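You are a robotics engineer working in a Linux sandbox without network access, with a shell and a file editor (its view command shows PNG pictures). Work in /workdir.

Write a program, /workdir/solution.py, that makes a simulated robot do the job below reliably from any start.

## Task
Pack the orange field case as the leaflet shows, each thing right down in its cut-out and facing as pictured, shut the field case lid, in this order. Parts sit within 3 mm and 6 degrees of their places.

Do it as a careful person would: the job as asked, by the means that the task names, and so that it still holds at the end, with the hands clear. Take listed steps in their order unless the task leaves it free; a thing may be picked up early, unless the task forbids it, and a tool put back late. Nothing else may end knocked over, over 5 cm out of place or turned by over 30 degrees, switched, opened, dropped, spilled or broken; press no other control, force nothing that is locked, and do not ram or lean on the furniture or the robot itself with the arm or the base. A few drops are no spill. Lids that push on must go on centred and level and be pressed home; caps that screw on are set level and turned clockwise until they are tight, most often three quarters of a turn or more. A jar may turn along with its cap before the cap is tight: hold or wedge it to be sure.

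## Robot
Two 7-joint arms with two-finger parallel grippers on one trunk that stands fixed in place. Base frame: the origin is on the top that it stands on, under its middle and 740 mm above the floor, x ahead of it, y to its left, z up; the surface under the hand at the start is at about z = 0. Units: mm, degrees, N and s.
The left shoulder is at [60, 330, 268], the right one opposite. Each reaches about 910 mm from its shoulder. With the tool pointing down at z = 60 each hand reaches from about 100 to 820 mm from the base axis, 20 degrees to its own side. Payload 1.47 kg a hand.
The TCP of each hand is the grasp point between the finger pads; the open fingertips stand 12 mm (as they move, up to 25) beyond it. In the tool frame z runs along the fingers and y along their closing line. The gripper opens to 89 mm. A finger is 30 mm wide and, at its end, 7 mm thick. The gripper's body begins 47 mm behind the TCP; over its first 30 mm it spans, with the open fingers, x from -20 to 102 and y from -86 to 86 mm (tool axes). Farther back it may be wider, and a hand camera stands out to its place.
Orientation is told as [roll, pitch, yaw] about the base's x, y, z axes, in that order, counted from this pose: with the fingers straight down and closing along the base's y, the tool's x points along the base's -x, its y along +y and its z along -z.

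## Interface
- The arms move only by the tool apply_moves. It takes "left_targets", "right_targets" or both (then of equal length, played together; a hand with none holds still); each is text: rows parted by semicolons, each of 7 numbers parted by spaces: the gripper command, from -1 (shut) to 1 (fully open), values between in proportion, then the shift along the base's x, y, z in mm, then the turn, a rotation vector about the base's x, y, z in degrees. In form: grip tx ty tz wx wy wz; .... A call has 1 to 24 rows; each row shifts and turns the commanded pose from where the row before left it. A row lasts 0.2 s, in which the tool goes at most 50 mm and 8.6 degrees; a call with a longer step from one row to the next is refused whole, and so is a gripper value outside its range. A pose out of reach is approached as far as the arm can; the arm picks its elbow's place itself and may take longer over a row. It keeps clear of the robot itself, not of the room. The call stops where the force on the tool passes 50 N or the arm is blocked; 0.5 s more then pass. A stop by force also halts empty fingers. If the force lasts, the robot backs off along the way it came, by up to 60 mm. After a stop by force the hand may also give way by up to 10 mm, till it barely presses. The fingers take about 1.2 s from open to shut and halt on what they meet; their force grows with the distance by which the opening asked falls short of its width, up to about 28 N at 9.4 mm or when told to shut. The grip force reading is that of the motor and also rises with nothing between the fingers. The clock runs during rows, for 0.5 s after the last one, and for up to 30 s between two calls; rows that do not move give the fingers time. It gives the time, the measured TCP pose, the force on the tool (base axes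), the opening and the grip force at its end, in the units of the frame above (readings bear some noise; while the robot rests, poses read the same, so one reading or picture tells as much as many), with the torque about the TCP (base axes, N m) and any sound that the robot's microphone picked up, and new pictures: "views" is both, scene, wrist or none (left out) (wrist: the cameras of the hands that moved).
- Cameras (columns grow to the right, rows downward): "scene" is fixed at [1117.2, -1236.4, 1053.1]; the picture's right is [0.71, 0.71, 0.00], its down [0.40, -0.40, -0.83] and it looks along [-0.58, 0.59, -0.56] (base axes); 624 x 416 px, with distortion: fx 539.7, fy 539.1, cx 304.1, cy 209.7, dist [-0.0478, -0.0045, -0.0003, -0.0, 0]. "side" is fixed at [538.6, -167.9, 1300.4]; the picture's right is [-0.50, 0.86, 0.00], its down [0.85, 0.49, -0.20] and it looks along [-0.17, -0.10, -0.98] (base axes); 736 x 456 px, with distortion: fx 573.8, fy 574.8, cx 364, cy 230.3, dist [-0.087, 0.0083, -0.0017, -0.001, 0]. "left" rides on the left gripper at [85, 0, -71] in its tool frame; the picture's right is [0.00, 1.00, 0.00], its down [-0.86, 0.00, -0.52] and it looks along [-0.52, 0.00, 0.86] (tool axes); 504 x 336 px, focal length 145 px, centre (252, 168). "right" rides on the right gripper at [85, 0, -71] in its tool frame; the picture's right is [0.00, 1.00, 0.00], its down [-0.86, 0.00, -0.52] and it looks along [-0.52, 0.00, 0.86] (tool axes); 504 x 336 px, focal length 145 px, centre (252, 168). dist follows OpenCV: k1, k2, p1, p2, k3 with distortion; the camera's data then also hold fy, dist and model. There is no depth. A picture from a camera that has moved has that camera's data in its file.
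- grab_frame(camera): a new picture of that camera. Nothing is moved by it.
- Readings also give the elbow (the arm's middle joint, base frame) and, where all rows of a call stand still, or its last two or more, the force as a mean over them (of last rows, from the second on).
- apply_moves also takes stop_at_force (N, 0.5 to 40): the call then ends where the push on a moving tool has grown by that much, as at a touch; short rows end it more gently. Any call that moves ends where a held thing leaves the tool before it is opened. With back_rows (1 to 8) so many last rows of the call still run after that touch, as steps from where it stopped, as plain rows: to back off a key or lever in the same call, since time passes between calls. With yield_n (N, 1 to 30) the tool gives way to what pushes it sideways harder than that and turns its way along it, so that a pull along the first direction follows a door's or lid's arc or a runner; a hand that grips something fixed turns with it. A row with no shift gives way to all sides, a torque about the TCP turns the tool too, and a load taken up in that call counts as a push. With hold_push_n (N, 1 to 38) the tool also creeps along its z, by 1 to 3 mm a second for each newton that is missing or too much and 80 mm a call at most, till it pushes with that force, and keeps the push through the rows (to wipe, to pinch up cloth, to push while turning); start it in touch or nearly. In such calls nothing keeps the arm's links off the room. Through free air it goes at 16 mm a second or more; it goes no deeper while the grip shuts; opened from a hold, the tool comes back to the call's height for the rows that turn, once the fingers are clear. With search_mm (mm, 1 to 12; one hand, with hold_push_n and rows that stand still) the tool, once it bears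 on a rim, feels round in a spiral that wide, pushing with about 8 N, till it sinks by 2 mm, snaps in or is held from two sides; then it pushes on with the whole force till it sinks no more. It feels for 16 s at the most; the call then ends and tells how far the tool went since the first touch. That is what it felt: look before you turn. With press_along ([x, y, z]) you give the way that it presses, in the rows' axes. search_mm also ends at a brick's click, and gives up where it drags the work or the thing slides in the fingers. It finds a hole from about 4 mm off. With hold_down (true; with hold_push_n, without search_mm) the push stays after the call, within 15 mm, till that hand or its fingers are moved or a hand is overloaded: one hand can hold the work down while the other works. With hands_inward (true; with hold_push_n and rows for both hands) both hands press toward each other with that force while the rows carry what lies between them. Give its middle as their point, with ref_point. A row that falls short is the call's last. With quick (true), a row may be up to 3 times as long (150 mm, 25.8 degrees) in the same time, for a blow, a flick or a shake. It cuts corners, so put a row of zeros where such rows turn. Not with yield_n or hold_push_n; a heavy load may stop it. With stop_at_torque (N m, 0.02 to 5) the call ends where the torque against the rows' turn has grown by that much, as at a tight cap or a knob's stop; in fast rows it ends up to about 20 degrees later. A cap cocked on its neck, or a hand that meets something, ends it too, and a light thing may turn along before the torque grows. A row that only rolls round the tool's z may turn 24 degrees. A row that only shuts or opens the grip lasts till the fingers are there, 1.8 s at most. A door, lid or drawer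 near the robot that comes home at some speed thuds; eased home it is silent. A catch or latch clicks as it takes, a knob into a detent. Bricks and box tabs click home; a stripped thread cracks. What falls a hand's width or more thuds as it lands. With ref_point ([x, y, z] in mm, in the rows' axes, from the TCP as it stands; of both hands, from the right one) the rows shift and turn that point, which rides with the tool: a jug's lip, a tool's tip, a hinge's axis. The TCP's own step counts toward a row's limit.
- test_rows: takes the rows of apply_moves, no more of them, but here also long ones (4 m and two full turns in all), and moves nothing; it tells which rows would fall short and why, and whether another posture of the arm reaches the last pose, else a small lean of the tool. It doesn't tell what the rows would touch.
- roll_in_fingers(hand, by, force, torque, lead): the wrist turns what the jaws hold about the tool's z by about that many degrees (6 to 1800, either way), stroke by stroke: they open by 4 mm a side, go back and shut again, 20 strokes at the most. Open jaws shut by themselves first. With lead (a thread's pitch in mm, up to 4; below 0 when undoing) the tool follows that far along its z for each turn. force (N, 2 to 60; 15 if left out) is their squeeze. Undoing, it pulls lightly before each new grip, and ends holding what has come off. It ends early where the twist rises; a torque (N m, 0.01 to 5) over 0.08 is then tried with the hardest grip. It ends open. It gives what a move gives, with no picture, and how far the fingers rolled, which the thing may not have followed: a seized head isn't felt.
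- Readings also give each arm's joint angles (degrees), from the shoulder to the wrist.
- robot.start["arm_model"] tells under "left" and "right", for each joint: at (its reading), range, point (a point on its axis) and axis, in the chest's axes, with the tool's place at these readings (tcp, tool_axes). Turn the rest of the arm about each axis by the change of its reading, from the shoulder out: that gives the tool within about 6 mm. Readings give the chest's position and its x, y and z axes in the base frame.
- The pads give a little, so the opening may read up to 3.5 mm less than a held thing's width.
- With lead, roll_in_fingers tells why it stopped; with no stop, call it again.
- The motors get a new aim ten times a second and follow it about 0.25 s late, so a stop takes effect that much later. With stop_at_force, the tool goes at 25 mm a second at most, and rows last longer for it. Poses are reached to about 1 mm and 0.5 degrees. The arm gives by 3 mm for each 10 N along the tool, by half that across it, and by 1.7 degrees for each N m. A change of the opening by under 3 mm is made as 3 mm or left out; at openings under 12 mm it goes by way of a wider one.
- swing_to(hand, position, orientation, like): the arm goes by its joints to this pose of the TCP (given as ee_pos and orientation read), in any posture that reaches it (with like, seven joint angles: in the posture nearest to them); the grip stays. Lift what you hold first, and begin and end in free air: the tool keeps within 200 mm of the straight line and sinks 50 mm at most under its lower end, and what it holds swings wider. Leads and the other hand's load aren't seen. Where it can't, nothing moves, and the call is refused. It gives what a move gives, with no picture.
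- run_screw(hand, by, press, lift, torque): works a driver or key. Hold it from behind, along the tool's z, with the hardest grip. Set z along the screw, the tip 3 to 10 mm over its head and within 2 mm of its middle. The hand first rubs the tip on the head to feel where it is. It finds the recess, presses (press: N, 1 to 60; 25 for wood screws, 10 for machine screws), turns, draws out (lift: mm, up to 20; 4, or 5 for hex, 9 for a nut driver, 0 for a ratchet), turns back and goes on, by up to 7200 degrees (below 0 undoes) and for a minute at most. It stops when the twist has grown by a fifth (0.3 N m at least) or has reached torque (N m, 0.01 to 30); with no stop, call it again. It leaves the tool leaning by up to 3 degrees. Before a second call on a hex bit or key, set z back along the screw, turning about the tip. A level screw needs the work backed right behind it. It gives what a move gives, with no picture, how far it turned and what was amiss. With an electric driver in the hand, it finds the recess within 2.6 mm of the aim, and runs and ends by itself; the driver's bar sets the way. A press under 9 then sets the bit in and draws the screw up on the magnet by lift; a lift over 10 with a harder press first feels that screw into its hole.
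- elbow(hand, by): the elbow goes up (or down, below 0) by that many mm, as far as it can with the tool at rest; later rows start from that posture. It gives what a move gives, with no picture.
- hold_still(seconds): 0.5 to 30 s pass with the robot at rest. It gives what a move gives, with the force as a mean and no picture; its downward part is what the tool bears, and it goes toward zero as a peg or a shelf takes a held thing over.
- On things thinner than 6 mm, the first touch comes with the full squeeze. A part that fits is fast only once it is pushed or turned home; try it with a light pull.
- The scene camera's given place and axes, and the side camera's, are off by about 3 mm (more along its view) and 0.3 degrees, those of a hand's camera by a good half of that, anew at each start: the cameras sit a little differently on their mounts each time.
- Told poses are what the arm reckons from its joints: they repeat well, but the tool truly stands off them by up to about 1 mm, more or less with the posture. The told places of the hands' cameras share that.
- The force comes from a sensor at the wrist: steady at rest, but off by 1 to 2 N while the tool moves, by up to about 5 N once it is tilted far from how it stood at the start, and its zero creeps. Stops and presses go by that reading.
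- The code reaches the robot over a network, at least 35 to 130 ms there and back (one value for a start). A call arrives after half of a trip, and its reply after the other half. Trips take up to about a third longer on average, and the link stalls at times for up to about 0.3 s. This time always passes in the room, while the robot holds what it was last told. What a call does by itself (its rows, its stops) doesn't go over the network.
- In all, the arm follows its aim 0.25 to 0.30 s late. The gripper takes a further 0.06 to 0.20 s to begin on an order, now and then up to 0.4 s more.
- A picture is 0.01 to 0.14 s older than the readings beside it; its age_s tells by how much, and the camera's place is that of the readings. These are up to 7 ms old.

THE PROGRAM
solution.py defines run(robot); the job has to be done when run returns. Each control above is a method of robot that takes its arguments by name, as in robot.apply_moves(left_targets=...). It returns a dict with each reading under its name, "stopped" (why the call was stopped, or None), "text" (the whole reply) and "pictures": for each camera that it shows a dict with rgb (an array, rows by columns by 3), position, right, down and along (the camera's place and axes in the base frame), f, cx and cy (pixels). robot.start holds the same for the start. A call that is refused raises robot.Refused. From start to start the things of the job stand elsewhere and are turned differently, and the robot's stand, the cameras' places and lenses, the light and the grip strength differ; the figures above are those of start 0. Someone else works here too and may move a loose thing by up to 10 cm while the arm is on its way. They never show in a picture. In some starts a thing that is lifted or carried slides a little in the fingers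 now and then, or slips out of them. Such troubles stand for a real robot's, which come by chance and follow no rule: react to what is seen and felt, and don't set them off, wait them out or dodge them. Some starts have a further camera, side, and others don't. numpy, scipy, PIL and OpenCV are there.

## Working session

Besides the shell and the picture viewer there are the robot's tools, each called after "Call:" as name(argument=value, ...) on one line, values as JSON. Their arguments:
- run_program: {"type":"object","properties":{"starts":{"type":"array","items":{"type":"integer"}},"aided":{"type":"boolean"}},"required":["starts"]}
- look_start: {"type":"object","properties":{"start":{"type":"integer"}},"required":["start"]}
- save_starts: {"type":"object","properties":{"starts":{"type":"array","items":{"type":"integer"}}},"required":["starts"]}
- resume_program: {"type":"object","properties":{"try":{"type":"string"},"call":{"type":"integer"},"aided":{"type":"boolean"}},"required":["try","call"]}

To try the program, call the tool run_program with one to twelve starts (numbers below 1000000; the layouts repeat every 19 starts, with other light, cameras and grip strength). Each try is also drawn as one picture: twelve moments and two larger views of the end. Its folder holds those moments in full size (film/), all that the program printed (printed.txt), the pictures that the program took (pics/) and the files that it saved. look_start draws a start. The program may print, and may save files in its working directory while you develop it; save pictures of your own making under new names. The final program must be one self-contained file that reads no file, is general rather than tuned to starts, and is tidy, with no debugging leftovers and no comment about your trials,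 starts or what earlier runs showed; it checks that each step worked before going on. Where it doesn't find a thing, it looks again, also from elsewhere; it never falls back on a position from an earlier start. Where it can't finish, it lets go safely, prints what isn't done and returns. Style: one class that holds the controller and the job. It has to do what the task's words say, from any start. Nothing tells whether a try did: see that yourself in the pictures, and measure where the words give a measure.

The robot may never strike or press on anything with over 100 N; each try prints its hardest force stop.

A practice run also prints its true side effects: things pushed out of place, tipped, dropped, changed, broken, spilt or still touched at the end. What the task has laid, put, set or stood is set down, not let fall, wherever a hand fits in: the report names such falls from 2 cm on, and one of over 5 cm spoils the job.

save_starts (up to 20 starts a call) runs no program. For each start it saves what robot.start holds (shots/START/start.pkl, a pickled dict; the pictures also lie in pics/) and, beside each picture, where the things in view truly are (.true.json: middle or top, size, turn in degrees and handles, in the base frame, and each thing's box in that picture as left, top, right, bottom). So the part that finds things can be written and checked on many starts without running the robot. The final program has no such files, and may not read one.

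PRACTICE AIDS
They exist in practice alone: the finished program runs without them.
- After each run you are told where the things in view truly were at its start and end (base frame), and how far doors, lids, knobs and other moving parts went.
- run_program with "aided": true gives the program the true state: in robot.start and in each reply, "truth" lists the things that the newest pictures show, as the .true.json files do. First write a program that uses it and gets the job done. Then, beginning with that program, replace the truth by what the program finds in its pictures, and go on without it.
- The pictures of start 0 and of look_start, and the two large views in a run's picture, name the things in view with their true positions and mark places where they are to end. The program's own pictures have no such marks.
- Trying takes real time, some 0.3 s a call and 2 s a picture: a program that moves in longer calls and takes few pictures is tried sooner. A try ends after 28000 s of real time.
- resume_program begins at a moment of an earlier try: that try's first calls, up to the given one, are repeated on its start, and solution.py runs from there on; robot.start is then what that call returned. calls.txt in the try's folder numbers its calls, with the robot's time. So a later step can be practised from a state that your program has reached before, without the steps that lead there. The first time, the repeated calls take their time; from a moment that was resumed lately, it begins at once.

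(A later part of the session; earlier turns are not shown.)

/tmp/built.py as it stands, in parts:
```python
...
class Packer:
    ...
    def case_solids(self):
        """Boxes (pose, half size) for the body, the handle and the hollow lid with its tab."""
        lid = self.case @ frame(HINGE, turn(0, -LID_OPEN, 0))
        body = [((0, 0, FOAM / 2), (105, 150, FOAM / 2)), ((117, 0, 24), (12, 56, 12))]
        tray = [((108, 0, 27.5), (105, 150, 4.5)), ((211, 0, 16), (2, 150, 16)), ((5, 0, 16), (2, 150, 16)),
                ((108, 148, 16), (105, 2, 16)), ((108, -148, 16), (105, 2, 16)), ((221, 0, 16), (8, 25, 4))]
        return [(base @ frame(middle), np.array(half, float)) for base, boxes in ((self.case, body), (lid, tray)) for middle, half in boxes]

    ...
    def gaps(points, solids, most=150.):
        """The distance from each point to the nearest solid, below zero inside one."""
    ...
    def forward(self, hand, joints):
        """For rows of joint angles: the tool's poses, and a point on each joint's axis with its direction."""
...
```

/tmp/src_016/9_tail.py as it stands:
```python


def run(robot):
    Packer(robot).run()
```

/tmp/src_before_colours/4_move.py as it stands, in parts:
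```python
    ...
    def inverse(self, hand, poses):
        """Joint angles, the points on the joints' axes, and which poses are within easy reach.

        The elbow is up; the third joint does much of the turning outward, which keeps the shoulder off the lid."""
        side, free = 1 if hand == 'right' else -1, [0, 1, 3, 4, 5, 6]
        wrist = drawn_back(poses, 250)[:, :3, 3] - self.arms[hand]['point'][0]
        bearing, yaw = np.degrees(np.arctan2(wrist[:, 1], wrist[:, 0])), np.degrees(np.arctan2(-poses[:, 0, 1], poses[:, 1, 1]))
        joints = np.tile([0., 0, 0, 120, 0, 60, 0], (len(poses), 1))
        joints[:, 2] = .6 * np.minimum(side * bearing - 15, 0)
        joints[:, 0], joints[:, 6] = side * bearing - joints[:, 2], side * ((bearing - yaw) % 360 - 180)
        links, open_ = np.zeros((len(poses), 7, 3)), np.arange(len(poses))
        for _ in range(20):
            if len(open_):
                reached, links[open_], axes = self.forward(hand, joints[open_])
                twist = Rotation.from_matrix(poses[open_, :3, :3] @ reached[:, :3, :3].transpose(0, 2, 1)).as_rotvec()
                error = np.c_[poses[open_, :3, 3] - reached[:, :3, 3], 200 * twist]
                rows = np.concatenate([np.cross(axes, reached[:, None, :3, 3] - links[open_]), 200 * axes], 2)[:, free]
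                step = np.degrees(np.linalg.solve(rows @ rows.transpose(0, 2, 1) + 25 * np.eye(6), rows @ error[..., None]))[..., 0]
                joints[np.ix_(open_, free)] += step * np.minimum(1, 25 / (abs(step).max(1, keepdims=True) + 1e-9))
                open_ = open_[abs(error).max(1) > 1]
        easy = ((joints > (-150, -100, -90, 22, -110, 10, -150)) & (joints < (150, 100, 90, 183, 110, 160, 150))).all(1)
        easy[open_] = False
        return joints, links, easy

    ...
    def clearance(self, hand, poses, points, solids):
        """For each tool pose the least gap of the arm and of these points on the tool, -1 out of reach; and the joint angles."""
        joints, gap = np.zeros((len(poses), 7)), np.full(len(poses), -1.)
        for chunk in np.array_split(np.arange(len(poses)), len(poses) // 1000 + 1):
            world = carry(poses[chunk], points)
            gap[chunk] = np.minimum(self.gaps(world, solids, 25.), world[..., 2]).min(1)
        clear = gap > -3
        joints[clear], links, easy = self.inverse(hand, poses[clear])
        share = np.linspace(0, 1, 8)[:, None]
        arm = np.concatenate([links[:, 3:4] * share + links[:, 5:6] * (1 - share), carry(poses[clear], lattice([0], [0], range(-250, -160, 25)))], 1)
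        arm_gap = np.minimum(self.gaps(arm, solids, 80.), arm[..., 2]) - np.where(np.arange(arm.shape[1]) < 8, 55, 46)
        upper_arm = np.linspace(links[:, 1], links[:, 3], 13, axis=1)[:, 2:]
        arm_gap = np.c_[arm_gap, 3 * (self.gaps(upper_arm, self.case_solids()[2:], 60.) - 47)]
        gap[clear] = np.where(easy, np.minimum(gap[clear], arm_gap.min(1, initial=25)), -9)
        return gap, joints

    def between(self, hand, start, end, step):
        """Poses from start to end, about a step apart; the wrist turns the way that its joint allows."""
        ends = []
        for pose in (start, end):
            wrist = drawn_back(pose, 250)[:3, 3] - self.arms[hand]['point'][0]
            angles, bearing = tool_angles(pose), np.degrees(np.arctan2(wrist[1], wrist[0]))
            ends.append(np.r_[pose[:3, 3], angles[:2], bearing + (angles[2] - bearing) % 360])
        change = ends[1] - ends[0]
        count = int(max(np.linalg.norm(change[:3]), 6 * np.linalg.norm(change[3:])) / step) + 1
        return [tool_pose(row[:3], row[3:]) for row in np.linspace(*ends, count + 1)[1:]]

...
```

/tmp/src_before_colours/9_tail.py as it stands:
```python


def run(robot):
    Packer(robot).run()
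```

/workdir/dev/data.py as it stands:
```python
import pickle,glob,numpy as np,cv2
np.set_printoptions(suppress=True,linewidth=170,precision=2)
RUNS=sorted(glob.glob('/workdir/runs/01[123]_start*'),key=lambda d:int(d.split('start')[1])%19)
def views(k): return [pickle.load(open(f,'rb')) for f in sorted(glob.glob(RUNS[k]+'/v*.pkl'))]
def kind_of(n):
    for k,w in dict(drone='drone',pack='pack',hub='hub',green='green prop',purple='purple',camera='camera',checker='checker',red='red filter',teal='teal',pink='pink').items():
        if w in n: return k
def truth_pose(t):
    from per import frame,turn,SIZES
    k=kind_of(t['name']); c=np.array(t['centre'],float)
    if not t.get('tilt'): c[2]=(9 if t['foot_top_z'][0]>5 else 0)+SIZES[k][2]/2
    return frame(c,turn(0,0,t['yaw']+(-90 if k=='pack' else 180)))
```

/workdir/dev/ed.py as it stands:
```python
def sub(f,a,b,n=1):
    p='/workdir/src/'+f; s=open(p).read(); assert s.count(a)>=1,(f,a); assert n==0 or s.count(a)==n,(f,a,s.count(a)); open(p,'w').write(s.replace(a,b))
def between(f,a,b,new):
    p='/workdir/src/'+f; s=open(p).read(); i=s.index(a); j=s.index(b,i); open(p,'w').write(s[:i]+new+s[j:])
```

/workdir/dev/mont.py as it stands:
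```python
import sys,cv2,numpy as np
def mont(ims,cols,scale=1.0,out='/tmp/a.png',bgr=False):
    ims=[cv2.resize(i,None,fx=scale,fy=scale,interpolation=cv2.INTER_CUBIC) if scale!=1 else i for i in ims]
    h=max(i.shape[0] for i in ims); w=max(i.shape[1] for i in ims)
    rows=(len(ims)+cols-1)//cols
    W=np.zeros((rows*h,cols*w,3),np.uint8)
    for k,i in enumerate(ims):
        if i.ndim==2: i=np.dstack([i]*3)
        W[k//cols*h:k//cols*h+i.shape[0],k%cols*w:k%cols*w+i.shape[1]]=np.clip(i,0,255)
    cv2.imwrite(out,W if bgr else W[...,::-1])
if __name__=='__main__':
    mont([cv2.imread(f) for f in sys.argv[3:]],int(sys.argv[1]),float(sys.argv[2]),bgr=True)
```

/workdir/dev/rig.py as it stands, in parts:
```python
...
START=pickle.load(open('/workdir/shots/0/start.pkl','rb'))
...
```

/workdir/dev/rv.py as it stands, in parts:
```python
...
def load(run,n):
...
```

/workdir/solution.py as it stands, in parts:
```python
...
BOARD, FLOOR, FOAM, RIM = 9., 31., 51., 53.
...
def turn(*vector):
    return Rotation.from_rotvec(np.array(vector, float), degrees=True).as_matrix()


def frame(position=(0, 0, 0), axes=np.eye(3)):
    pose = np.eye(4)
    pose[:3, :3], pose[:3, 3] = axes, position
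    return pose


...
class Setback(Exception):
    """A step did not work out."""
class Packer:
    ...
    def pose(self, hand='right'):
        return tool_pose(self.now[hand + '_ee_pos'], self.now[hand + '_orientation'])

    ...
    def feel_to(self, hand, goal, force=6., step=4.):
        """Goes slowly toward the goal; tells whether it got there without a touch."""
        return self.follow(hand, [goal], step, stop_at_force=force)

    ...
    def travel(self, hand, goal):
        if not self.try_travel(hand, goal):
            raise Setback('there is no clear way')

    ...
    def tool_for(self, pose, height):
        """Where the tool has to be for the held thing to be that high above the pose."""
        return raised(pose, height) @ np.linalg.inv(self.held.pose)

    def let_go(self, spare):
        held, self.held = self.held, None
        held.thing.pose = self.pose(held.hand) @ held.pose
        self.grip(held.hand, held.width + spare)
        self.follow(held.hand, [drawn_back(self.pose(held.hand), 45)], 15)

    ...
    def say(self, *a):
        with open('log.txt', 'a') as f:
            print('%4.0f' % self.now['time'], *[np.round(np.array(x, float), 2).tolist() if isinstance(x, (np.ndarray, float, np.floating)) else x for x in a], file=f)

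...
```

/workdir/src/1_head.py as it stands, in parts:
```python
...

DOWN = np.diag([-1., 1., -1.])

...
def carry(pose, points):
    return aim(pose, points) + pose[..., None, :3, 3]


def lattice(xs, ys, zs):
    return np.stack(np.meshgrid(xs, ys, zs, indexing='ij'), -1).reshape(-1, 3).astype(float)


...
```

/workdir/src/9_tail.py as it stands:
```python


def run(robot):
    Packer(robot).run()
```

View /tmp/a.png

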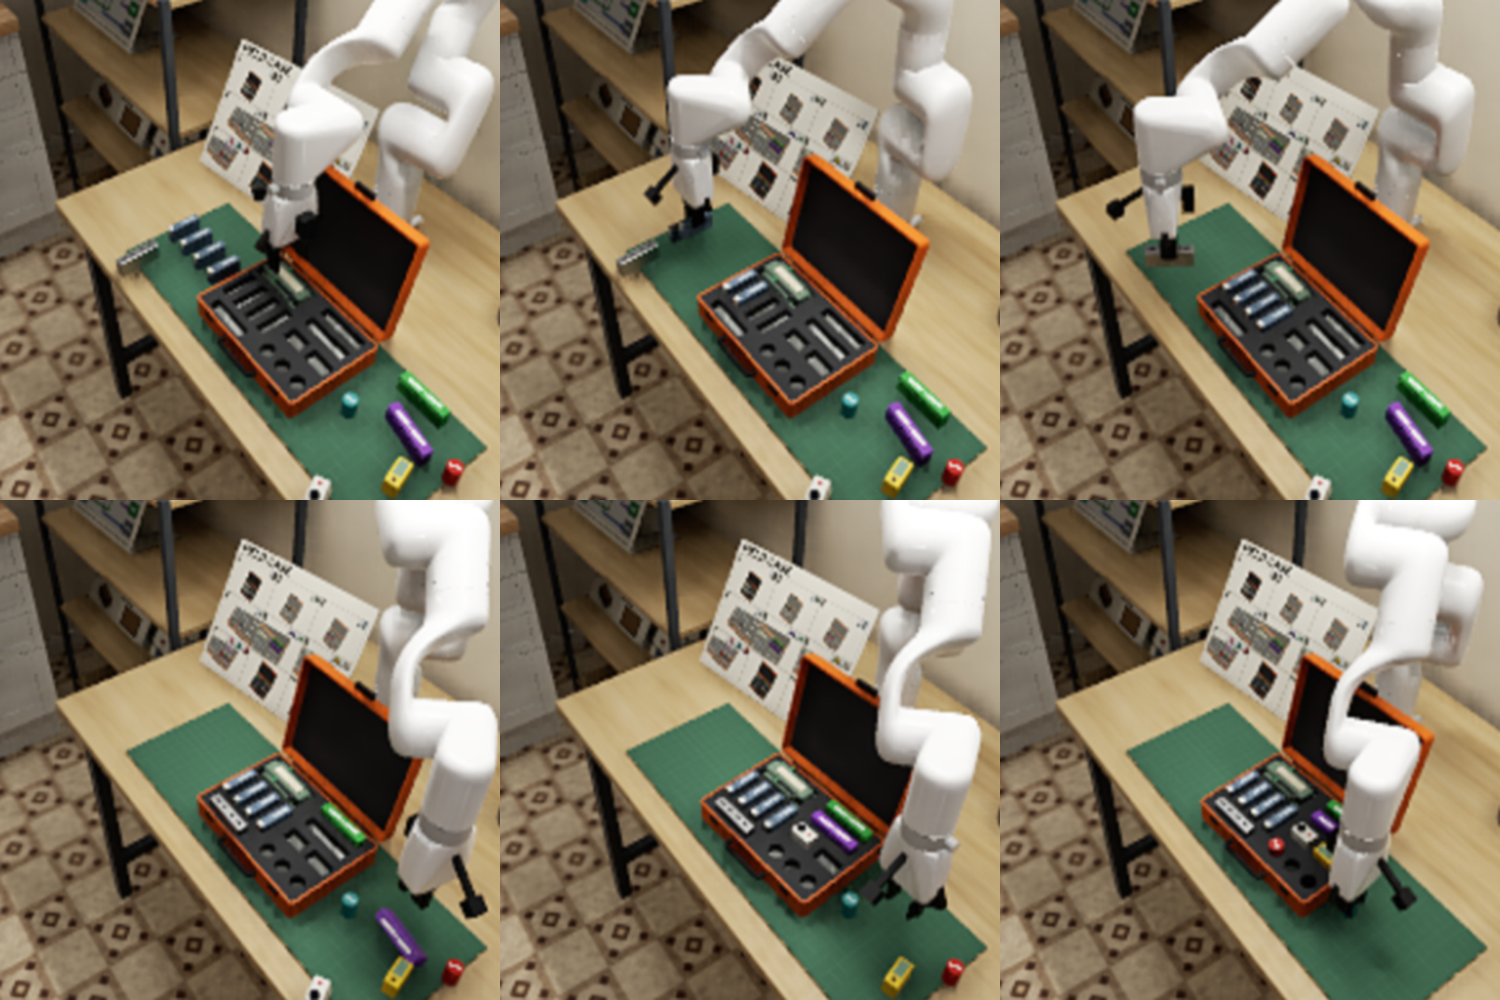

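```bash
cd /workdir/dev; ls ../runs/018_start41/pics | head; cat ../start0/pics/000_scene.json | head -c 900; echo; sed -n 1,30p rig.py; ls ../runs | head -80 | tr '\n' ' '; ls ../runs/*/pics/*side*.png 2>/dev/null | cut -d/ -f3 | sort | uniq -c | sort -rn | head -5;  ls ../runs/*/pics/*scene*.png 2>/dev/null | cut -d/ -f3 | sort | uniq -c | sort -rn | head -5
```

```text
000_left.json
000_left.png
000_right.json
000_right.png
000_scene.json
000_scene.png
000_side.json
000_side.png
004_right.json
004_right.png
{"position": [1117.2, -1236.4, 1053.1], "right": [0.7086, 0.7056, 0.0], "down": [0.3969, -0.3985, -0.8268], "along": [-0.5834, 0.5859, -0.5624], "f": 539.7, "cx": 304.1, "cy": 209.7, "fy": 539.1, "dist": [-0.0478, -0.0045, -0.0003, -0.0, 0], "model": "radial", "age_s": 0.081}
import glob,time,types,sys
from data import *
from mont import mont
src=''.join(open(f).read() for f in sorted(glob.glob('/workdir/src/[0-9]_*.py')))
open('/tmp/built.py','w').write(src); sys.path.insert(0,'/tmp')
from built import *
START=pickle.load(open('/workdir/shots/0/start.pkl','rb'))
CAL=pickle.load(open('/workdir/dev/cal.pkl','rb'))
NAME={'green':'green box','purple':'purple box','red':'red pot','teal':'teal pot','pink':'pink pot'}
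def kname(n):
    k=kind_of(n); return NAME.get(k,k)
def setup(k):
    s=Packer(types.SimpleNamespace(start=START)); s.case,s.mount=CAL[k]; s.board=s.case.copy(); s.dbg=[]
    V=views(k); W=[s.make_view(p,p['tool'],p['width']) for p in V]
    for p,w in zip(V,W): w.tag=p['tag']; w.truth=p['truth']
    s.balance_white(W[1:5]); s.off=s.case[:3,3]-np.round(s.case[:3,3],-1)
    return s,W
def true_of(s,W,kind,pose):
    T=[t for w in W for t in w.truth if kname(t['name'])==kind and 'size' in t]
    return min(T,key=lambda t:np.linalg.norm(np.array(t['centre'])-pose[:3,3]))
def err(s,t,kind,pose):
    d=pose[:3,3]-s.off-t['centre']; tilt=np.degrees(np.arccos(np.clip(pose[2,2],-1,1)))
    yaw=np.degrees(np.arctan2(pose[1,0],pose[0,0]))-t['yaw']-(-90 if kind=='pack' else 180)
    per=180 if kind in('hub','green box','purple box') else 360
    yaw=0 if 'pot' in kind else (yaw+per/2)%per-per/2
    return d,tilt-t.get('tilt',0),yaw
def draw(s,v,things,sc=2):
    im=cv2.resize(255*(v.rgb/255)**.8,None,fx=sc,fy=sc,interpolation=cv2.INTER_CUBIC).clip(0,255).astype(np.uint8)
    for kind,pose in things:
        h=s.models[kind].half; C=lattice([-1,1],[-1,1],[-1,1]); uv=(s.project(v,carry(pose,C*h))+.5)*sc-.5
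002_start2 003_start3 004_start3 005_start2 006_start12 007_start12 008_start2 009_start2 010_start2 011_start1 011_start5 012_start117 012_start137 012_start177 012_start197 012_start217 012_start237 012_start57 012_start97 013_start257 013_start277 013_start297 013_start317 013_start337 013_start357 013_start377 013_start397 013_start417 014_start2 014_start3 015_start3 016_start1 016_start12 016_start13 016_start17 016_start2 016_start3 016_start5 016_start7 017_start19 017_start23 017_start25 017_start26 017_start27 017_start28 017_start29 017_start30 017_start31 017_start33 017_start34 017_start35 018_start37 018_start39 018_start40 018_start41 018_start42 018_start43 018_start44 018_start45 018_start46 018_start47 018_start51 018_start55       2 007_start12
      2 003_start3
      1 018_start55
      1 018_start51
      1 018_start47
      3 006_start12
      2 007_start12
      2 003_start3
      1 018_start55
      1 018_start51
```

```bash
cd /workdir/dev; cat > g1.py <<'E'
from rig import *
import json
s=Packer(types.SimpleNamespace(start=START))
ims=[]
for cam in ('side','scene'):
  p=START['pictures'][cam]; R=np.array([p['right'],p['down'],p['along']]); K=np.array([[p['f'],0,p['cx']],[0,p['fy'],p['cy']],[0,0,1]])
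  proj=lambda X:cv2.projectPoints((np.array(X,float)-p['position'])@R.T,np.zeros(3),np.zeros(3),K,np.array(p['dist'],float))[0][:,0]
  for hand in ('right','left'):
    P,L,A=s.forward(hand,np.array(START[hand+'_joint angles'])[None]); L,A=L[0],A[0]
    c=proj([L[5]-60*A[4]])[0].round().astype(int); r=150 if cam=='side' else 75; sc=700/(2*r)
    M=np.array([[sc,0,-(c[0]-r)*sc],[0,sc,-(c[1]-r)*sc]]); im=cv2.warpAffine(p['rgb'],M,(700,700),flags=cv2.INTER_CUBIC)
    for b in range(-50,301,50):
        for t in range(-100,101,25):
            u=M@np.r_[proj([L[5]-b*A[4]+t*A[5]])[0]-.5,1]
            cv2.circle(im,tuple(u.round().astype(int)),4 if t==0 else 2,(255,0,0) if t>=0 else (0,0,255),-1) if b else cv2.circle(im,tuple(u.round().astype(int)),4,(0,160,0),-1)
    ims.append(im)
from PIL import Image
Image.fromarray(np.vstack([np.hstack(ims[:2]),np.hstack(ims[2:])])).save('/tmp/a.png')
E
python g1.py
```

```text
(no output)
```

View /tmp/a.png

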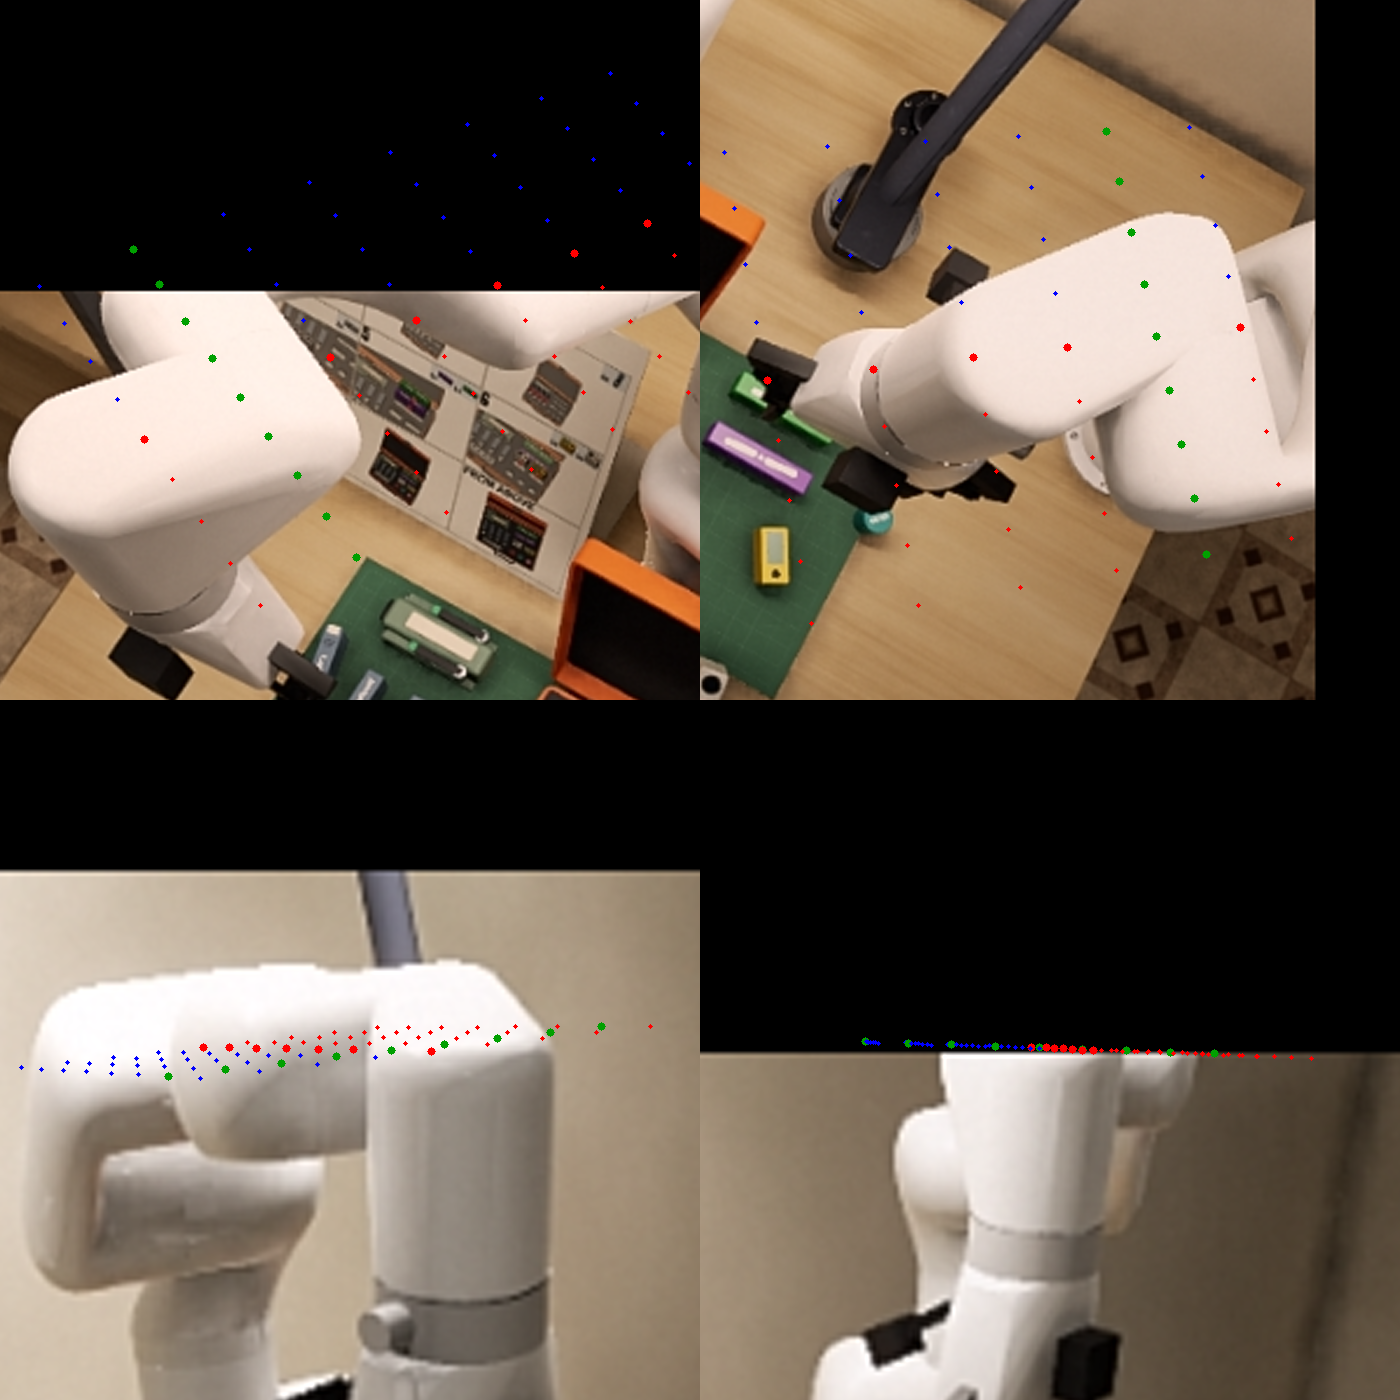

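```bash
cd /workdir/dev; export OMP_NUM_THREADS=1 OPENBLAS_NUM_THREADS=1; cat > e.py <<'E'
from ed import *
sub('1_head.py',"""DOWN = np.diag""","""# Middles of the balls that cover the forearm: back from the wrist, and out to the side on which it bends.
FOREARM = [(0, 0), (0, 28), (0, 55), (35, 15), (35, 55), (70, 10), (70, 52), (105, 5), (105, 42), (140, 20), (175, 0), (210, 0), (250, 0), (290, 0)]

DOWN = np.diag""")
sub('4_move.py','''"""Joint angles, the points on the joints' axes, and which poses are within easy reach.''','''"""Joint angles, and which poses are within easy reach.''')
sub('4_move.py',"""        links, open_ = np.zeros((len(poses), 7, 3)), np.arange(len(poses))
""","""        open_ = np.arange(len(poses))
""")
sub('4_move.py',"reached, links[open_], axes =","reached, links, axes =")
sub('4_move.py',"- links[open_]), 200","- links), 200")
sub('4_move.py',"return joints, links, easy","return joints, easy")
between('4_move.py',"        joints[clear], links, easy = self.inverse","    def between(","""        joints[clear], easy = self.inverse(hand, poses[clear])
        gap[clear] = np.where(easy, np.minimum(gap[clear], self.arm_gaps(hand, joints[clear], solids)), -9)
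        return gap, joints

    def arm_gaps(self, hand, joints, solids):
        \"\"\"For rows of joint angles the least gap of the arm; a leaning hand, whose wrist is less sure, is given more room.\"\"\"
        tools, links, axes = self.forward(hand, joints)
        forearm = links[:, 5:6] + np.multiply(FOREARM, (-1, -1 if hand == 'right' else 1)) @ axes[:, 4:6]
        balls = np.concatenate([forearm, carry(tools, lattice([0], [0], range(-250, -160, 25)))], 1)
        lower = np.minimum(self.gaps(balls, solids, 90.), balls[..., 2]) - 45 - 15 * np.linalg.norm(tools[:, :2, 2:3], axis=1)
        upper = self.gaps(np.linspace(links[:, 1], links[:, 3], 13, axis=1)[:, 2:], self.case_solids()[2:], 60.) - 47
        return np.c_[lower, 3 * upper].min(1, initial=25)

""")
E
python e.py; sh build.sh; grep -n "inverse(" ../src/*.py; cat > g1.py <<'E'
from rv import *
import re,ast
s=Packer(types.SimpleNamespace(start=START)); out=[]
for run in sorted(glob.glob('/workdir/runs/01[678]_*')):
    for f in sorted(glob.glob(run+'/v*.pkl')):
        d=pickle.load(open(f,'rb'))
        if d['case'] is None: continue
        s.case=d['case']; s.now.update(d['now'])
        out.append((s.arm_gaps('right',np.array([d['now']['right_joint angles']]),s.case_solids())[0],f[14:],d['tag'],np.round(d['now']['right_joint angles']).tolist()))
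    for l in open(run+'/log.txt'):
        if ' low ' in l:
            J=ast.literal_eval(l.split('J')[1].strip()); out.append((s.arm_gaps('right',np.array([J],float),s.case_solids())[0],run[14:],l[:4]+'low',J))
out.sort()
for o in out[:45]: print(round(o[0],1),*o[1:])
E
python g1.py
```

```text
../src/4_move.py:18:    def inverse(self, hand, poses):
../src/4_move.py:71:        joints[clear], easy = self.inverse(hand, poses[clear])
../src/4_move.py:181:        like = self.inverse(hand, goal[None])[0][0]
../src/4_move.py:187:        if abs(self.now[hand + '_joint angles'][2] - self.inverse(hand, pose[None])[0][0, 2]) > 10:
-22.7 018_start41/v065.pkl still_there [36.0, 7.0, 6.0, 140.0, 74.0, 23.0, -106.0]
10.0 018_start51  780low [28, -13, 2, 159, 0, 34, -61]
10.1 017_start34  420low [33, -13, -4, 159, -2, 34, -60]
11.0 016_start3  477low [27, -13, 2, 159, 1, 34, -61]
11.4 018_start40  581low [32, -12, -4, 158, -1, 35, -60]
11.4 018_start44  435low [37, -12, -9, 158, -3, 35, -59]
11.6 016_start13  467low [26, -13, 3, 159, 1, 34, -61]
11.6 018_start37  495low [31, -12, -2, 158, 0, 34, -61]
11.6 017_start28  428low [25, -12, 4, 158, 2, 34, -62]
11.8 017_start35  440low [33, -12, -4, 158, -1, 34, -60]
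11.8 018_start39  556low [29, -12, 0, 158, -1, 35, -61]
11.9 018_start47  458low [33, -12, -4, 158, -1, 34, -60]
12.2 017_start26  480low [28, -12, 1, 158, 0, 34, -61]
12.6 018_start43  566low [40, -33, 1, 174, 1, 39, -50]
12.6 016_start2  494low [29, -12, 0, 158, 0, 34, -61]
14.0 017_start30/v054.pkl pick [52.0, 9.0, 2.0, 138.0, -0.0, 32.0, -36.0]
14.1 016_start1  486low [13, -13, 17, 158, 7, 34, -66]
14.1 018_start55  645low [29, -22, 6, 166, 4, 36, -58]
14.2 017_start31  564low [47, -33, -8, 174, -7, 39, -44]
14.2 017_start23  427low [33, -22, 2, 166, 1, 35, -56]
14.5 017_start19  841low [46, -33, -7, 174, -6, 39, -45]
14.6 018_start42  432low [30, -22, 4, 166, 2, 36, -57]
14.7 016_start5  540low [26, -34, 19, 173, 16, 40, -60]
14.8 018_start37  188low [16, -17, -17, 163, -8, 34, -84]
14.9 017_start30  399low [39, -13, -10, 158, -4, 34, -59]
15.2 017_start25  454low [36, -13, -7, 158, -2, 34, -59]
15.3 018_start45  516low [28, -13, 1, 158, 1, 34, -62]
15.4 018_start46  420low [23, -13, 6, 158, 2, 34, -63]
15.5 017_start27  474low [31, -13, -2, 158, -1, 34, -60]
15.9 017_start29  417low [33, -13, -4, 158, -2, 34, -60]
16.0 018_start39  124low [12, -17, -12, 163, -6, 34, 94]
16.2 018_start41/v054.pkl pick [45.0, 10.0, 8.0, 138.0, -3.0, 33.0, -34.0]
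16.5 017_start33  431low [44, -32, -3, 173, -3, 39, -47]
16.5 017_start19  840low [46, -34, -7, 174, -6, 40, -45]
16.5 017_start19  169low [13, -48, -19, 181, -19, 47, 104]
16.6 018_start44/v058.pkl pick [44.0, 10.0, 10.0, 137.0, -2.0, 33.0, -34.0]
16.6 018_start45  130low [11, -17, -11, 163, -6, 34, 96]
16.6 016_start3/v066.pkl pick [44.0, 9.0, 9.0, 138.0, -3.0, 33.0, -34.0]
16.8 016_start5  106low [10, -47, -14, 181, -14, 46, 100]
16.9 017_start26  114low [9, -17, -9, 163, -5, 34, 94]
16.9 017_start33  123low [13, -48, -18, 181, -19, 47, 103]
16.9 017_start25/v056.pkl pick [48.0, 10.0, 5.0, 137.0, -2.0, 33.0, -35.0]
17.0 017_start34  114low [10, -17, -10, 163, -6, 34, 95]
17.1 018_start40  136low [6, -17, -6, 163, -3, 34, 93]
17.1 017_start35/v054.pkl pick [46.0, 10.0, 8.0, 137.0, -2.0, 33.0, -34.0]
```

```bash
cd /workdir/dev; export OMP_NUM_THREADS=1 OPENBLAS_NUM_THREADS=1; cat p6.py; time python p6.py "range(19)" 2>&1 | cut -c1-260 | tail -70
```

```text
from rig import *
from multiprocessing import Pool
cv2.setNumThreads(1)
def job(k):
    s=Packer(types.SimpleNamespace(start=START)); s.case,s.mount=CAL[k]; s.board=s.case.copy(); o=[]
    s.now['left_ee_pos']=PARKED['left']; s.now['left_orientation']=(0,0,180); s.now['right_ee_pos']=PARKED['right']; s.now['right_orientation']=(0,0,180)
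    s.things=[Record(kind=a,pose=b,slot=None,tried=[]) for a,b in pickle.load(open('/tmp/things%d.pkl'%k,'rb'))]
    for th in s.things:
        f=s.levelled(th.kind,th.pose)
        if f is not None: th.pose=f
    t0=time.time()
    for slot,(kind,*_) in enumerate(LEAFLET):
        th=min((t for t in s.loose() if t.kind==kind),key=lambda t:np.linalg.norm(t.pose[:3,3]-s.place(slot)[:3,3])); seq=[]
        for n in range(6):
            st=s.plan(th,slot)
            if not st: seq.append('NONE'); break
            a=lambda P:'%d/%d/%d'%tuple(tool_angles(P).round())
            seq.append('%s%d+%d %s>%s%s'%(st.hand[0],st.width,st.spare,a(st.tool),a(st.goal@st.grasp),'' if st.slot is not None else '@%d,%d'%tuple((st.goal-s.board)[:2,3].round()))); th.pose=st.goal
            if st.slot is not None: break
        th.slot=slot; th.pose=s.place(slot)
        if len(seq)>1 or seq==['NONE']: o.append('   %s: %s'%(kind,'; '.join(seq)))
    return '%d cx%d %.0fs\n'%(k,s.case[0,3].round(-1),time.time()-t0)+''.join(x+'\n' for x in o)
if __name__=='__main__':
    with Pool(2) as p:
        for r in p.imap(job,eval(sys.argv[1])): print(r,end='')
0 cx320 17s
1 cx420 32s
   hub: r36+12 -3/34/96>0/-52/90@-75,-330; r22+12 0/-52/180>0/38/45@-75,-330; r22+12 0/0/-135>0/0/90
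   camera: r44+12 0/0/-118>0/0/-90@75,280; r44+12 0/-38/-90>0/52/135@75,280; r44+12 0/0/-45>0/0/-180
   red pot: r28+12 0/0/-180>0/0/135@75,330; r28+12 0/-38/135>0/52/-45@75,330; r28+12 0/0/-120>0/0/-180
2 cx420 26s
   hub: r36+12 2/33/95>0/-52/135@26,-280; r22+12 0/52/45>0/-38/180@26,-280; r22+12 0/0/180>0/0/90
   teal pot: r28+12 0/-38/-180>0/52/-45@24,280; r28+12 0/0/-120>0/0/-90
3 cx420 19s
   pink pot: r28+12 0/0/-91>0/0/180@25,280; r28+12 0/-38/180>0/52/-45@25,280; r28+12 0/0/-120>0/0/-90
4 cx370 16s
5 cx320 30s
   green box: r37+12 0/38/177>0/-52/90@-24,-330; r22+12 0/-52/180>0/38/45@76,-330; r22+12 0/0/-135>0/0/-90
   red pot: r28+12 0/-20/180>0/-20/-90@-76,280; r28+12 0/-38/-90>0/52/135@74,330; r28+12 0/0/-75>0/0/-180
6 cx420 19s
   red pot: r28+12 0/0/-94>0/0/-90@-75,280; r28+12 0/-38/-90>0/52/-45@25,280; r28+12 0/0/-120>0/0/-180
7 cx420 22s
   green box: r22+8 12/-20/-179>6/-20/180@24,-280; r22+12 0/0/180>0/0/-90
8 cx420 22s
   teal pot: r28+12 0/0/-87>0/0/-90@25,280; r28+12 0/-38/-90>0/52/-45@25,280; r28+12 0/0/-120>0/0/-90
   pink pot: r28+12 0/0/180>0/0/180@25,280; r28+12 0/-38/180>0/52/-45@25,280; r28+12 0/0/-120>0/0/-90
9 cx420 21s
   teal pot: r28+12 0/0/-89>0/0/180@25,280; r28+12 0/-38/180>0/52/-45@25,280; r28+12 0/0/-120>0/0/-90
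10 cx420 21s
   red pot: r28+12 0/-20/-98>0/-20/-135@-75,280; r28+12 0/0/-120>0/0/-180
   teal pot: r28+12 0/0/179>0/0/-90@-75,280; r28+12 0/-38/-90>0/52/135@25,330; r28+12 0/0/-120>0/0/-90
11 cx420 24s
   pack: r19+12 0/-20/178>0/-20/90@-75,-230; r19+12 0/0/-90>0/0/-180
   teal pot: r28+12 0/-38/-5>0/52/-45@24,280; r28+12 0/0/-120>0/0/-90
12 cx320 28s
   pack: r19+12 0/-20/134>0/-20/90@75,-230; r19+12 0/0/-90>0/0/-180
   pack: r19+12 0/0/179>0/0/-135@-75,-280; r19+12 0/0/-135>0/0/-180
13 cx420 29s
   pack: r19+12 0/0/164>0/0/45@25,-280; r19+12 0/0/-135>0/0/-180
   green box: r22+8 12/-20/174>6/-20/180@25,-280; r22+12 0/0/180>0/0/-90
14 cx320 20s
   teal pot: r28+12 0/0/-93>0/0/-90@-25,280; r28+12 0/-38/-90>0/52/-45@-25,280; r28+12 0/0/-105>0/0/-90
15 cx420 21s
   teal pot: r28+12 0/0/-180>0/0/180@25,230; r28+12 0/-38/180>0/52/135@25,230; r28+12 0/0/-120>0/0/-90
16 cx420 25s
   camera: r44+12 0/0/178>0/0/-90@-75,280; r44+12 0/-38/-90>0/52/-45@-75,280; r28+12 0/0/-135>0/0/-90
17 cx370 31s
   green box: r22+12 0/-20/-92>0/-20/180@74,-280; r22+12 0/0/180>0/0/-90
   camera: r44+12 -1/-6/-161>0/0/-90@-74,280; r44+12 0/-38/-90>0/52/-45@77,330; r44+12 0/0/135>0/0/180
   pink pot: r28+12 0/0/180>0/0/180@26,280; r28+12 0/-38/180>0/52/135@26,280; r28+12 0/0/-120>0/0/-90
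18 cx420 19s
   red pot: r28+12 0/0/-84>0/0/-90@-76,280; r28+12 0/-38/-90>0/52/135@24,230; r28+12 0/0/-120>0/0/-180
real	3m51.544s
user	7m26.745s
sys	0m0.766s
```

```bash
cd /workdir/dev; cat > hack1.py <<'E'

    _first_move, _swing_lid, _insert = first_move, swing_lid, insert

    def first_move(self, thing, hand, *a):
        if hand == 'right' and thing.pose[1, 3] > 90 and thing.kind in ('red pot', 'teal pot', 'pink pot', 'camera', 'checker') and not getattr(thing, 'lefted', 0):
            return None
        r = self._first_move(thing, hand, *a)
        if hand == 'left': thing.lefted = 1; self.say('LEFT', thing.kind, r is not None)
        return r

    def swing_lid(self, angles, hold):
        if angles[-1] == -1.5 and not hasattr(self, 'once'):
            self.once = 1; angles = list(angles[:-1]) + [3]
        return self._swing_lid(angles, hold)

    def insert(self, slot, goal):
        kind = self.held.thing.kind
        if kind in ('hub', 'checker') and not getattr(self.held.thing, 'stacked', 0):
            self.held.thing.stacked = 1
            on = self.case @ frame((10, -70, FLOOR + 35 + 18.5), turn(0, 0, -70))
            self.travel('right', self.tool_for(on, 30)); self.feel_to('right', self.tool_for(on, -3), 4., 1.5)
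            thing = self.held.thing; self.let_go(10); thing.pose = None
            raise Setback('TEST stacked')
        return self._insert(slot, goal)
E
cd ..; cat src/[0-8]_*.py dev/hack1.py src/9_tail.py > solution.py; python -m py_compile solution.py
```

```text
(no output)
```

Call:
run_program(starts=[37,41,55,43], aided=true)

```text
start 37: the program ran to its end; ended at 3338 s after 1979 calls; force stops 0; side effects: none; picture: runs/019_start37/film.png
truly, at the start (base frame, mm): folded travel drone middle [325.0, -525.0, 28.0], turned 90.0 degrees; spare flight pack middle [425.0, -605.0, 27.0], turned 90.0 degrees; spare flight pack middle [425.0, -553.0, 27.0], turned 90.0 degrees; spare flight pack middle [425.0, -501.0, 27.0], turned 90.0 degrees; spare flight pack middle [425.0, -449.0, 27.0], turned 90.0 degrees; green propeller box middle [315.0, 15.0, 28.0], turned 90.0 degrees; purple propeller box middle [373.0, 99.0, 28.0], turned -74.0 degrees; white action camera middle [399.0, -57.0, 30.0], turned 68.0 degrees; yellow cell checker middle [435.0, 60.0, 27.0], turned 90.0 degrees; red filter pot middle [540.0, 171.0, 14.0], turned -176.0 degrees; teal filter pot middle [438.0, 136.0, 28.0], turned 116.0 degrees; pink filter pot middle [525.0, 26.0, 28.0], turned -84.0 degrees; silver charging hub middle [526.0, -449.0, 27.0], turned 35.0 degrees; field case lid middle [268.0, -250.0, 156.0], turned to 102.0 degrees (shut 0.0, open 102.0); orange field case middle [432.0, -250.0, 31.0], turned 90.0 degrees; green kit board middle [420.0, -250.0, 5.0], turned 90.0 degrees
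truly, at the end (base frame, mm): folded travel drone middle [344.0, -528.0, 37.0], turned 94.0 degrees; spare flight pack middle [425.0, -605.0, 27.0], turned 90.0 degrees; spare flight pack middle [425.0, -553.0, 27.0], turned 90.0 degrees; spare flight pack middle [425.0, -501.0, 27.0], turned 90.0 degrees; spare flight pack middle [425.0, -449.0, 27.0], turned 90.0 degrees; green propeller box middle [315.0, 15.0, 28.0], turned 90.0 degrees; purple propeller box middle [373.0, 99.0, 28.0], turned -74.0 degrees; white action camera middle [399.0, -57.0, 30.0], turned 68.0 degrees; yellow cell checker middle [435.0, 60.0, 27.0], turned 90.0 degrees; red filter pot middle [540.0, 171.0, 14.0], turned -176.0 degrees; teal filter pot middle [438.0, 136.0, 28.0], turned 116.0 degrees; pink filter pot middle [525.0, 26.0, 28.0], turned -84.0 degrees; silver charging hub middle [526.0, -449.0, 27.0], turned 35.0 degrees; field case lid middle [268.0, -250.0, 156.0], turned to 102.0 degrees (shut 0.0, open 102.0); orange field case middle [432.0, -250.0, 31.0], turned 90.0 degrees; green kit board middle [420.0, -250.0, 5.0], turned 90.0 degrees
truly, parts that move: field case lid turns from 0 (shut) to 102 (open) degrees: 102 at the start, 102 to 102 on the way, 102 at the end
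Trying again, as the fingers lost their hold
Trying again, as the drone is not to be found
Trying again, as the drone is not to be found
Trying again, as the drone is not to be found
Trying again, as the drone is not to be found
Trying again, as the drone is not to be found
Trying again, as the drone is not to be found
Trying again, as the drone is not to be found
Trying again, as the drone is not to be found
Trying again, as the drone is not to be found
Trying again, as the drone is not to be found
Trying again, as the drone is not to be found
Trying again, as the drone is not to be found
Trying again, as the drone is not to be found
Stopped, as the drone could not be packed. The lid is not latched. Not packed: drone, pack, pack, pack, pack, hub, green box, purple box, camera, checker, red pot, teal pot, pink pot.

start 41: the program ran to its end; ended at 1392 s after 921 calls; force stops 0; side effects: none; picture: runs/019_start41/film.png
truly, at the start (base frame, mm): folded travel drone middle [325.0, -525.0, 28.0], turned 90.0 degrees; spare flight pack middle [425.0, -605.0, 27.0], turned 90.0 degrees; spare flight pack middle [425.0, -553.0, 27.0], turned 90.0 degrees; spare flight pack middle [425.0, -501.0, 27.0], turned 90.0 degrees; spare flight pack middle [425.0, -449.0, 27.0], turned 90.0 degrees; green propeller box middle [315.0, 15.0, 28.0], turned 90.0 degrees; purple propeller box middle [385.0, 47.0, 28.0], turned -101.0 degrees; white action camera middle [577.0, 37.0, 26.0], turned -154.0 degrees; yellow cell checker middle [456.0, 91.0, 27.0], turned 16.0 degrees; red filter pot middle [377.0, 139.0, 28.0], turned 120.0 degrees; teal filter pot middle [430.0, -52.0, 28.0], turned 104.0 degrees; pink filter pot middle [506.0, 170.0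, 14.0], turned -3.0 degrees; silver charging hub middle [555.0, -584.0, 27.0], turned -176.0 degrees; field case lid middle [268.0, -250.0, 156.0], turned to 102.0 degrees (shut 0.0, open 102.0); orange field case middle [432.0, -250.0, 31.0], turned 90.0 degrees; green kit board middle [420.0, -250.0, 5.0], turned 90.0 degrees
truly, at the end (base frame, mm): folded travel drone middle [357.0, -326.0, 50.0], turned 90.0 degrees; spare flight pack middle [435.0, -262.0, 49.0], turned 90.0 degrees; spare flight pack middle [435.0, -299.0, 49.0], turned 90.0 degrees; spare flight pack middle [435.0, -338.0, 49.0], turned 90.0 degrees; spare flight pack middle [435.0, -376.0, 49.0], turned 90.0 degrees; green propeller box middle [340.0, -173.0, 50.0], turned 90.0 degrees; purple propeller box middle [379.0, -173.0, 50.0], turned -90.0 degrees; white action camera middle [428.0, -204.0, 52.0], turned 90.0 degrees; yellow cell checker middle [428.0, -140.0, 49.0], turned 90.0 degrees; red filter pot middle [486.0, -216.0, 50.0], turned 60.0 degrees; teal filter pot middle [487.0, -173.0, 50.0], turned 144.0 degrees; pink filter pot middle [486.0, -130.0, 50.0], turned 64.0 degrees; silver charging hub middle [501.0, -320.0, 49.0], turned 90.0 degrees; field case lid middle [422.0, -250.0, 75.0], turned to -0.0 degrees (shut 0.0, open 102.0); orange field case middle [432.0, -250.0, 31.0], turned 90.0 degrees; green kit board middle [420.0, -250.0, 5.0], turned 90.0 degrees
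truly, parts that move: field case lid turns from 0 (shut) to 102 (open) degrees: 102 at the start, -0 to 102 on the way, -0 at the end
Trying again, as the fingers lost their hold
Trying again, as the fingers lost their hold
Trying again, as TEST stacked
Trying again, as TEST stacked
The case is packed and its lid is latched.

start 55: the program ran to its end; ended at 1449 s after 976 calls; force stops 0; side effects: none; picture: runs/019_start55/film.png
truly, at the start (base frame, mm): folded travel drone middle [275.0, -525.0, 28.0], turned 90.0 degrees; spare flight pack middle [409.0, -607.0, 27.0], turned 111.0 degrees; spare flight pack middle [375.0, -553.0, 27.0], turned 90.0 degrees; spare flight pack middle [375.0, -501.0, 27.0], turned 90.0 degrees; spare flight pack middle [505.0, -442.0, 27.0], turned 112.0 degrees; green propeller box middle [274.0, -33.0, 28.0], turned -91.0 degrees; purple propeller box middle [320.0, 15.0, 28.0], turned 90.0 degrees; white action camera middle [542.0, 8.0, 14.0], turned 109.0 degrees; yellow cell checker middle [394.0, 4.0, 27.0], turned -160.0 degrees; red filter pot middle [411.0, 135.0, 28.0], turned -144.0 degrees; teal filter pot middle [349.0, 125.0, 28.0], turned -149.0 degrees; pink filter pot middle [533.0, 114.0, 14.0], turned 88.0 degrees; silver charging hub middle [531.0, -245.0, 18.0], turned -88.0 degrees; field case lid middle [218.0, -250.0, 156.0], turned to 102.0 degrees (shut 0.0, open 102.0); orange field case middle [382.0, -250.0, 31.0], turned 90.0 degrees; field case leaflet middle [80.0, -642.0, 133.0], turned 99.0 degrees
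truly, at the end (base frame, mm): folded travel drone middle [307.0, -326.0, 50.0], turned 90.0 degrees; spare flight pack middle [385.0, -262.0, 49.0], turned 90.0 degrees; spare flight pack middle [384.0, -300.0, 49.0], turned 90.0 degrees; spare flight pack middle [385.0, -375.0, 49.0], turned 90.0 degrees; spare flight pack middle [385.0, -338.0, 49.0], turned 90.0 degrees; green propeller box middle [290.0, -173.0, 50.0], turned -90.0 degrees; purple propeller box middle [330.0, -174.0, 50.0], turned 90.0 degrees; white action camera middle [377.0, -204.0, 52.0], turned 90.0 degrees; yellow cell checker middle [378.0, -141.0, 49.0], turned 90.0 degrees; red filter pot middle [436.0, -216.0, 50.0], turned -179.0 degrees; teal filter pot middle [436.0, -172.0, 50.0], turned -106.0 degrees; pink filter pot middle [436.0, -130.0, 50.0], turned -171.0 degrees; silver charging hub middle [451.0, -320.0, 49.0], turned 90.0 degrees; field case lid middle [372.0, -250.0, 75.0], turned to -0.0 degrees (shut 0.0, open 102.0); orange field case middle [382.0, -250.0, 31.0], turned 90.0 degrees; green kit board middle [370.0, -250.0, 5.0], turned 90.0 degrees
truly, parts that move: field case lid turns from 0 (shut) to 102 (open) degrees: 102 at the start, -0 to 102 on the way, -0 at the end
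Trying again, as the fingers lost their hold
Trying again, as TEST stacked
Trying again, as TEST stacked
Trying again, as the red pot can not be grasped
The case is packed and its lid is latched.

start 43: the program ran to its end; ended at 1417 s after 937 calls; force stops 0; side effects: none; picture: runs/019_start43/film.png
truly, at the start (base frame, mm): folded travel drone middle [225.0, -525.0, 28.0], turned 90.0 degrees; spare flight pack middle [325.0, -605.0, 27.0], turned 90.0 degrees; spare flight pack middle [325.0, -553.0, 27.0], turned 90.0 degrees; spare flight pack middle [325.0, -501.0, 27.0], turned 90.0 degrees; spare flight pack middle [325.0, -449.0, 27.0], turned 90.0 degrees; green propeller box middle [457.0, 177.0, 11.0], turned 178.0 degrees; purple propeller box middle [273.0, 65.0, 28.0], turned -113.0 degrees; white action camera middle [276.0, -43.0, 30.0], turned -81.0 degrees; yellow cell checker middle [335.0, 60.0, 27.0], turned 90.0 degrees; red filter pot middle [485.0, 20.0, 14.0], turned 89.0 degrees; teal filter pot middle [343.0, 130.0, 28.0], turned 73.0 degrees; pink filter pot middle [388.0, 1.0, 28.0], turned 118.0 degrees; silver charging hub middle [448.0, -496.0, 27.0], turned -104.0 degrees; field case lid middle [168.0, -250.0, 156.0], turned to 102.0 degrees (shut 0.0, open 102.0); orange field case middle [332.0, -250.0, 31.0], turned 90.0 degrees; green kit board middle [320.0, -250.0, 5.0], turned 90.0 degrees
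truly, at the end (base frame, mm): folded travel drone middle [257.0, -326.0, 50.0], turned 90.0 degrees; spare flight pack middle [336.0, -262.0, 49.0], turned 90.0 degrees; spare flight pack middle [336.0, -300.0, 49.0], turned 90.0 degrees; spare flight pack middle [335.0, -338.0, 49.0], turned 90.0 degrees; spare flight pack middle [336.0, -376.0, 49.0], turned 90.0 degrees; green propeller box middle [240.0, -175.0, 50.0], turned 90.0 degrees; purple propeller box middle [281.0, -173.0, 50.0], turned -90.0 degrees; white action camera middle [328.0, -205.0, 52.0], turned 90.0 degrees; yellow cell checker middle [328.0, -141.0, 49.0], turned 90.0 degrees; red filter pot middle [387.0, -216.0, 50.0], turned -14.0 degrees; teal filter pot middle [386.0, -174.0, 50.0], turned 123.0 degrees; pink filter pot middle [386.0, -129.0, 50.0], turned 172.0 degrees; silver charging hub middle [401.0, -321.0, 49.0], turned -90.0 degrees; field case lid middle [322.0, -250.0, 75.0], turned to -0.0 degrees (shut 0.0, open 102.0); orange field case middle [332.0, -250.0, 31.0], turned 90.0 degrees; green kit board middle [320.0, -250.0, 5.0], turned 90.0 degrees
truly, parts that move: field case lid turns from 0 (shut) to 102 (open) degrees: 102 at the start, -0 to 102 on the way, -0 at the end
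Trying again, as TEST stacked
Trying again, as the green box is no longer where it was
Trying again, as TEST stacked
The case is packed and its lid is latched.
```

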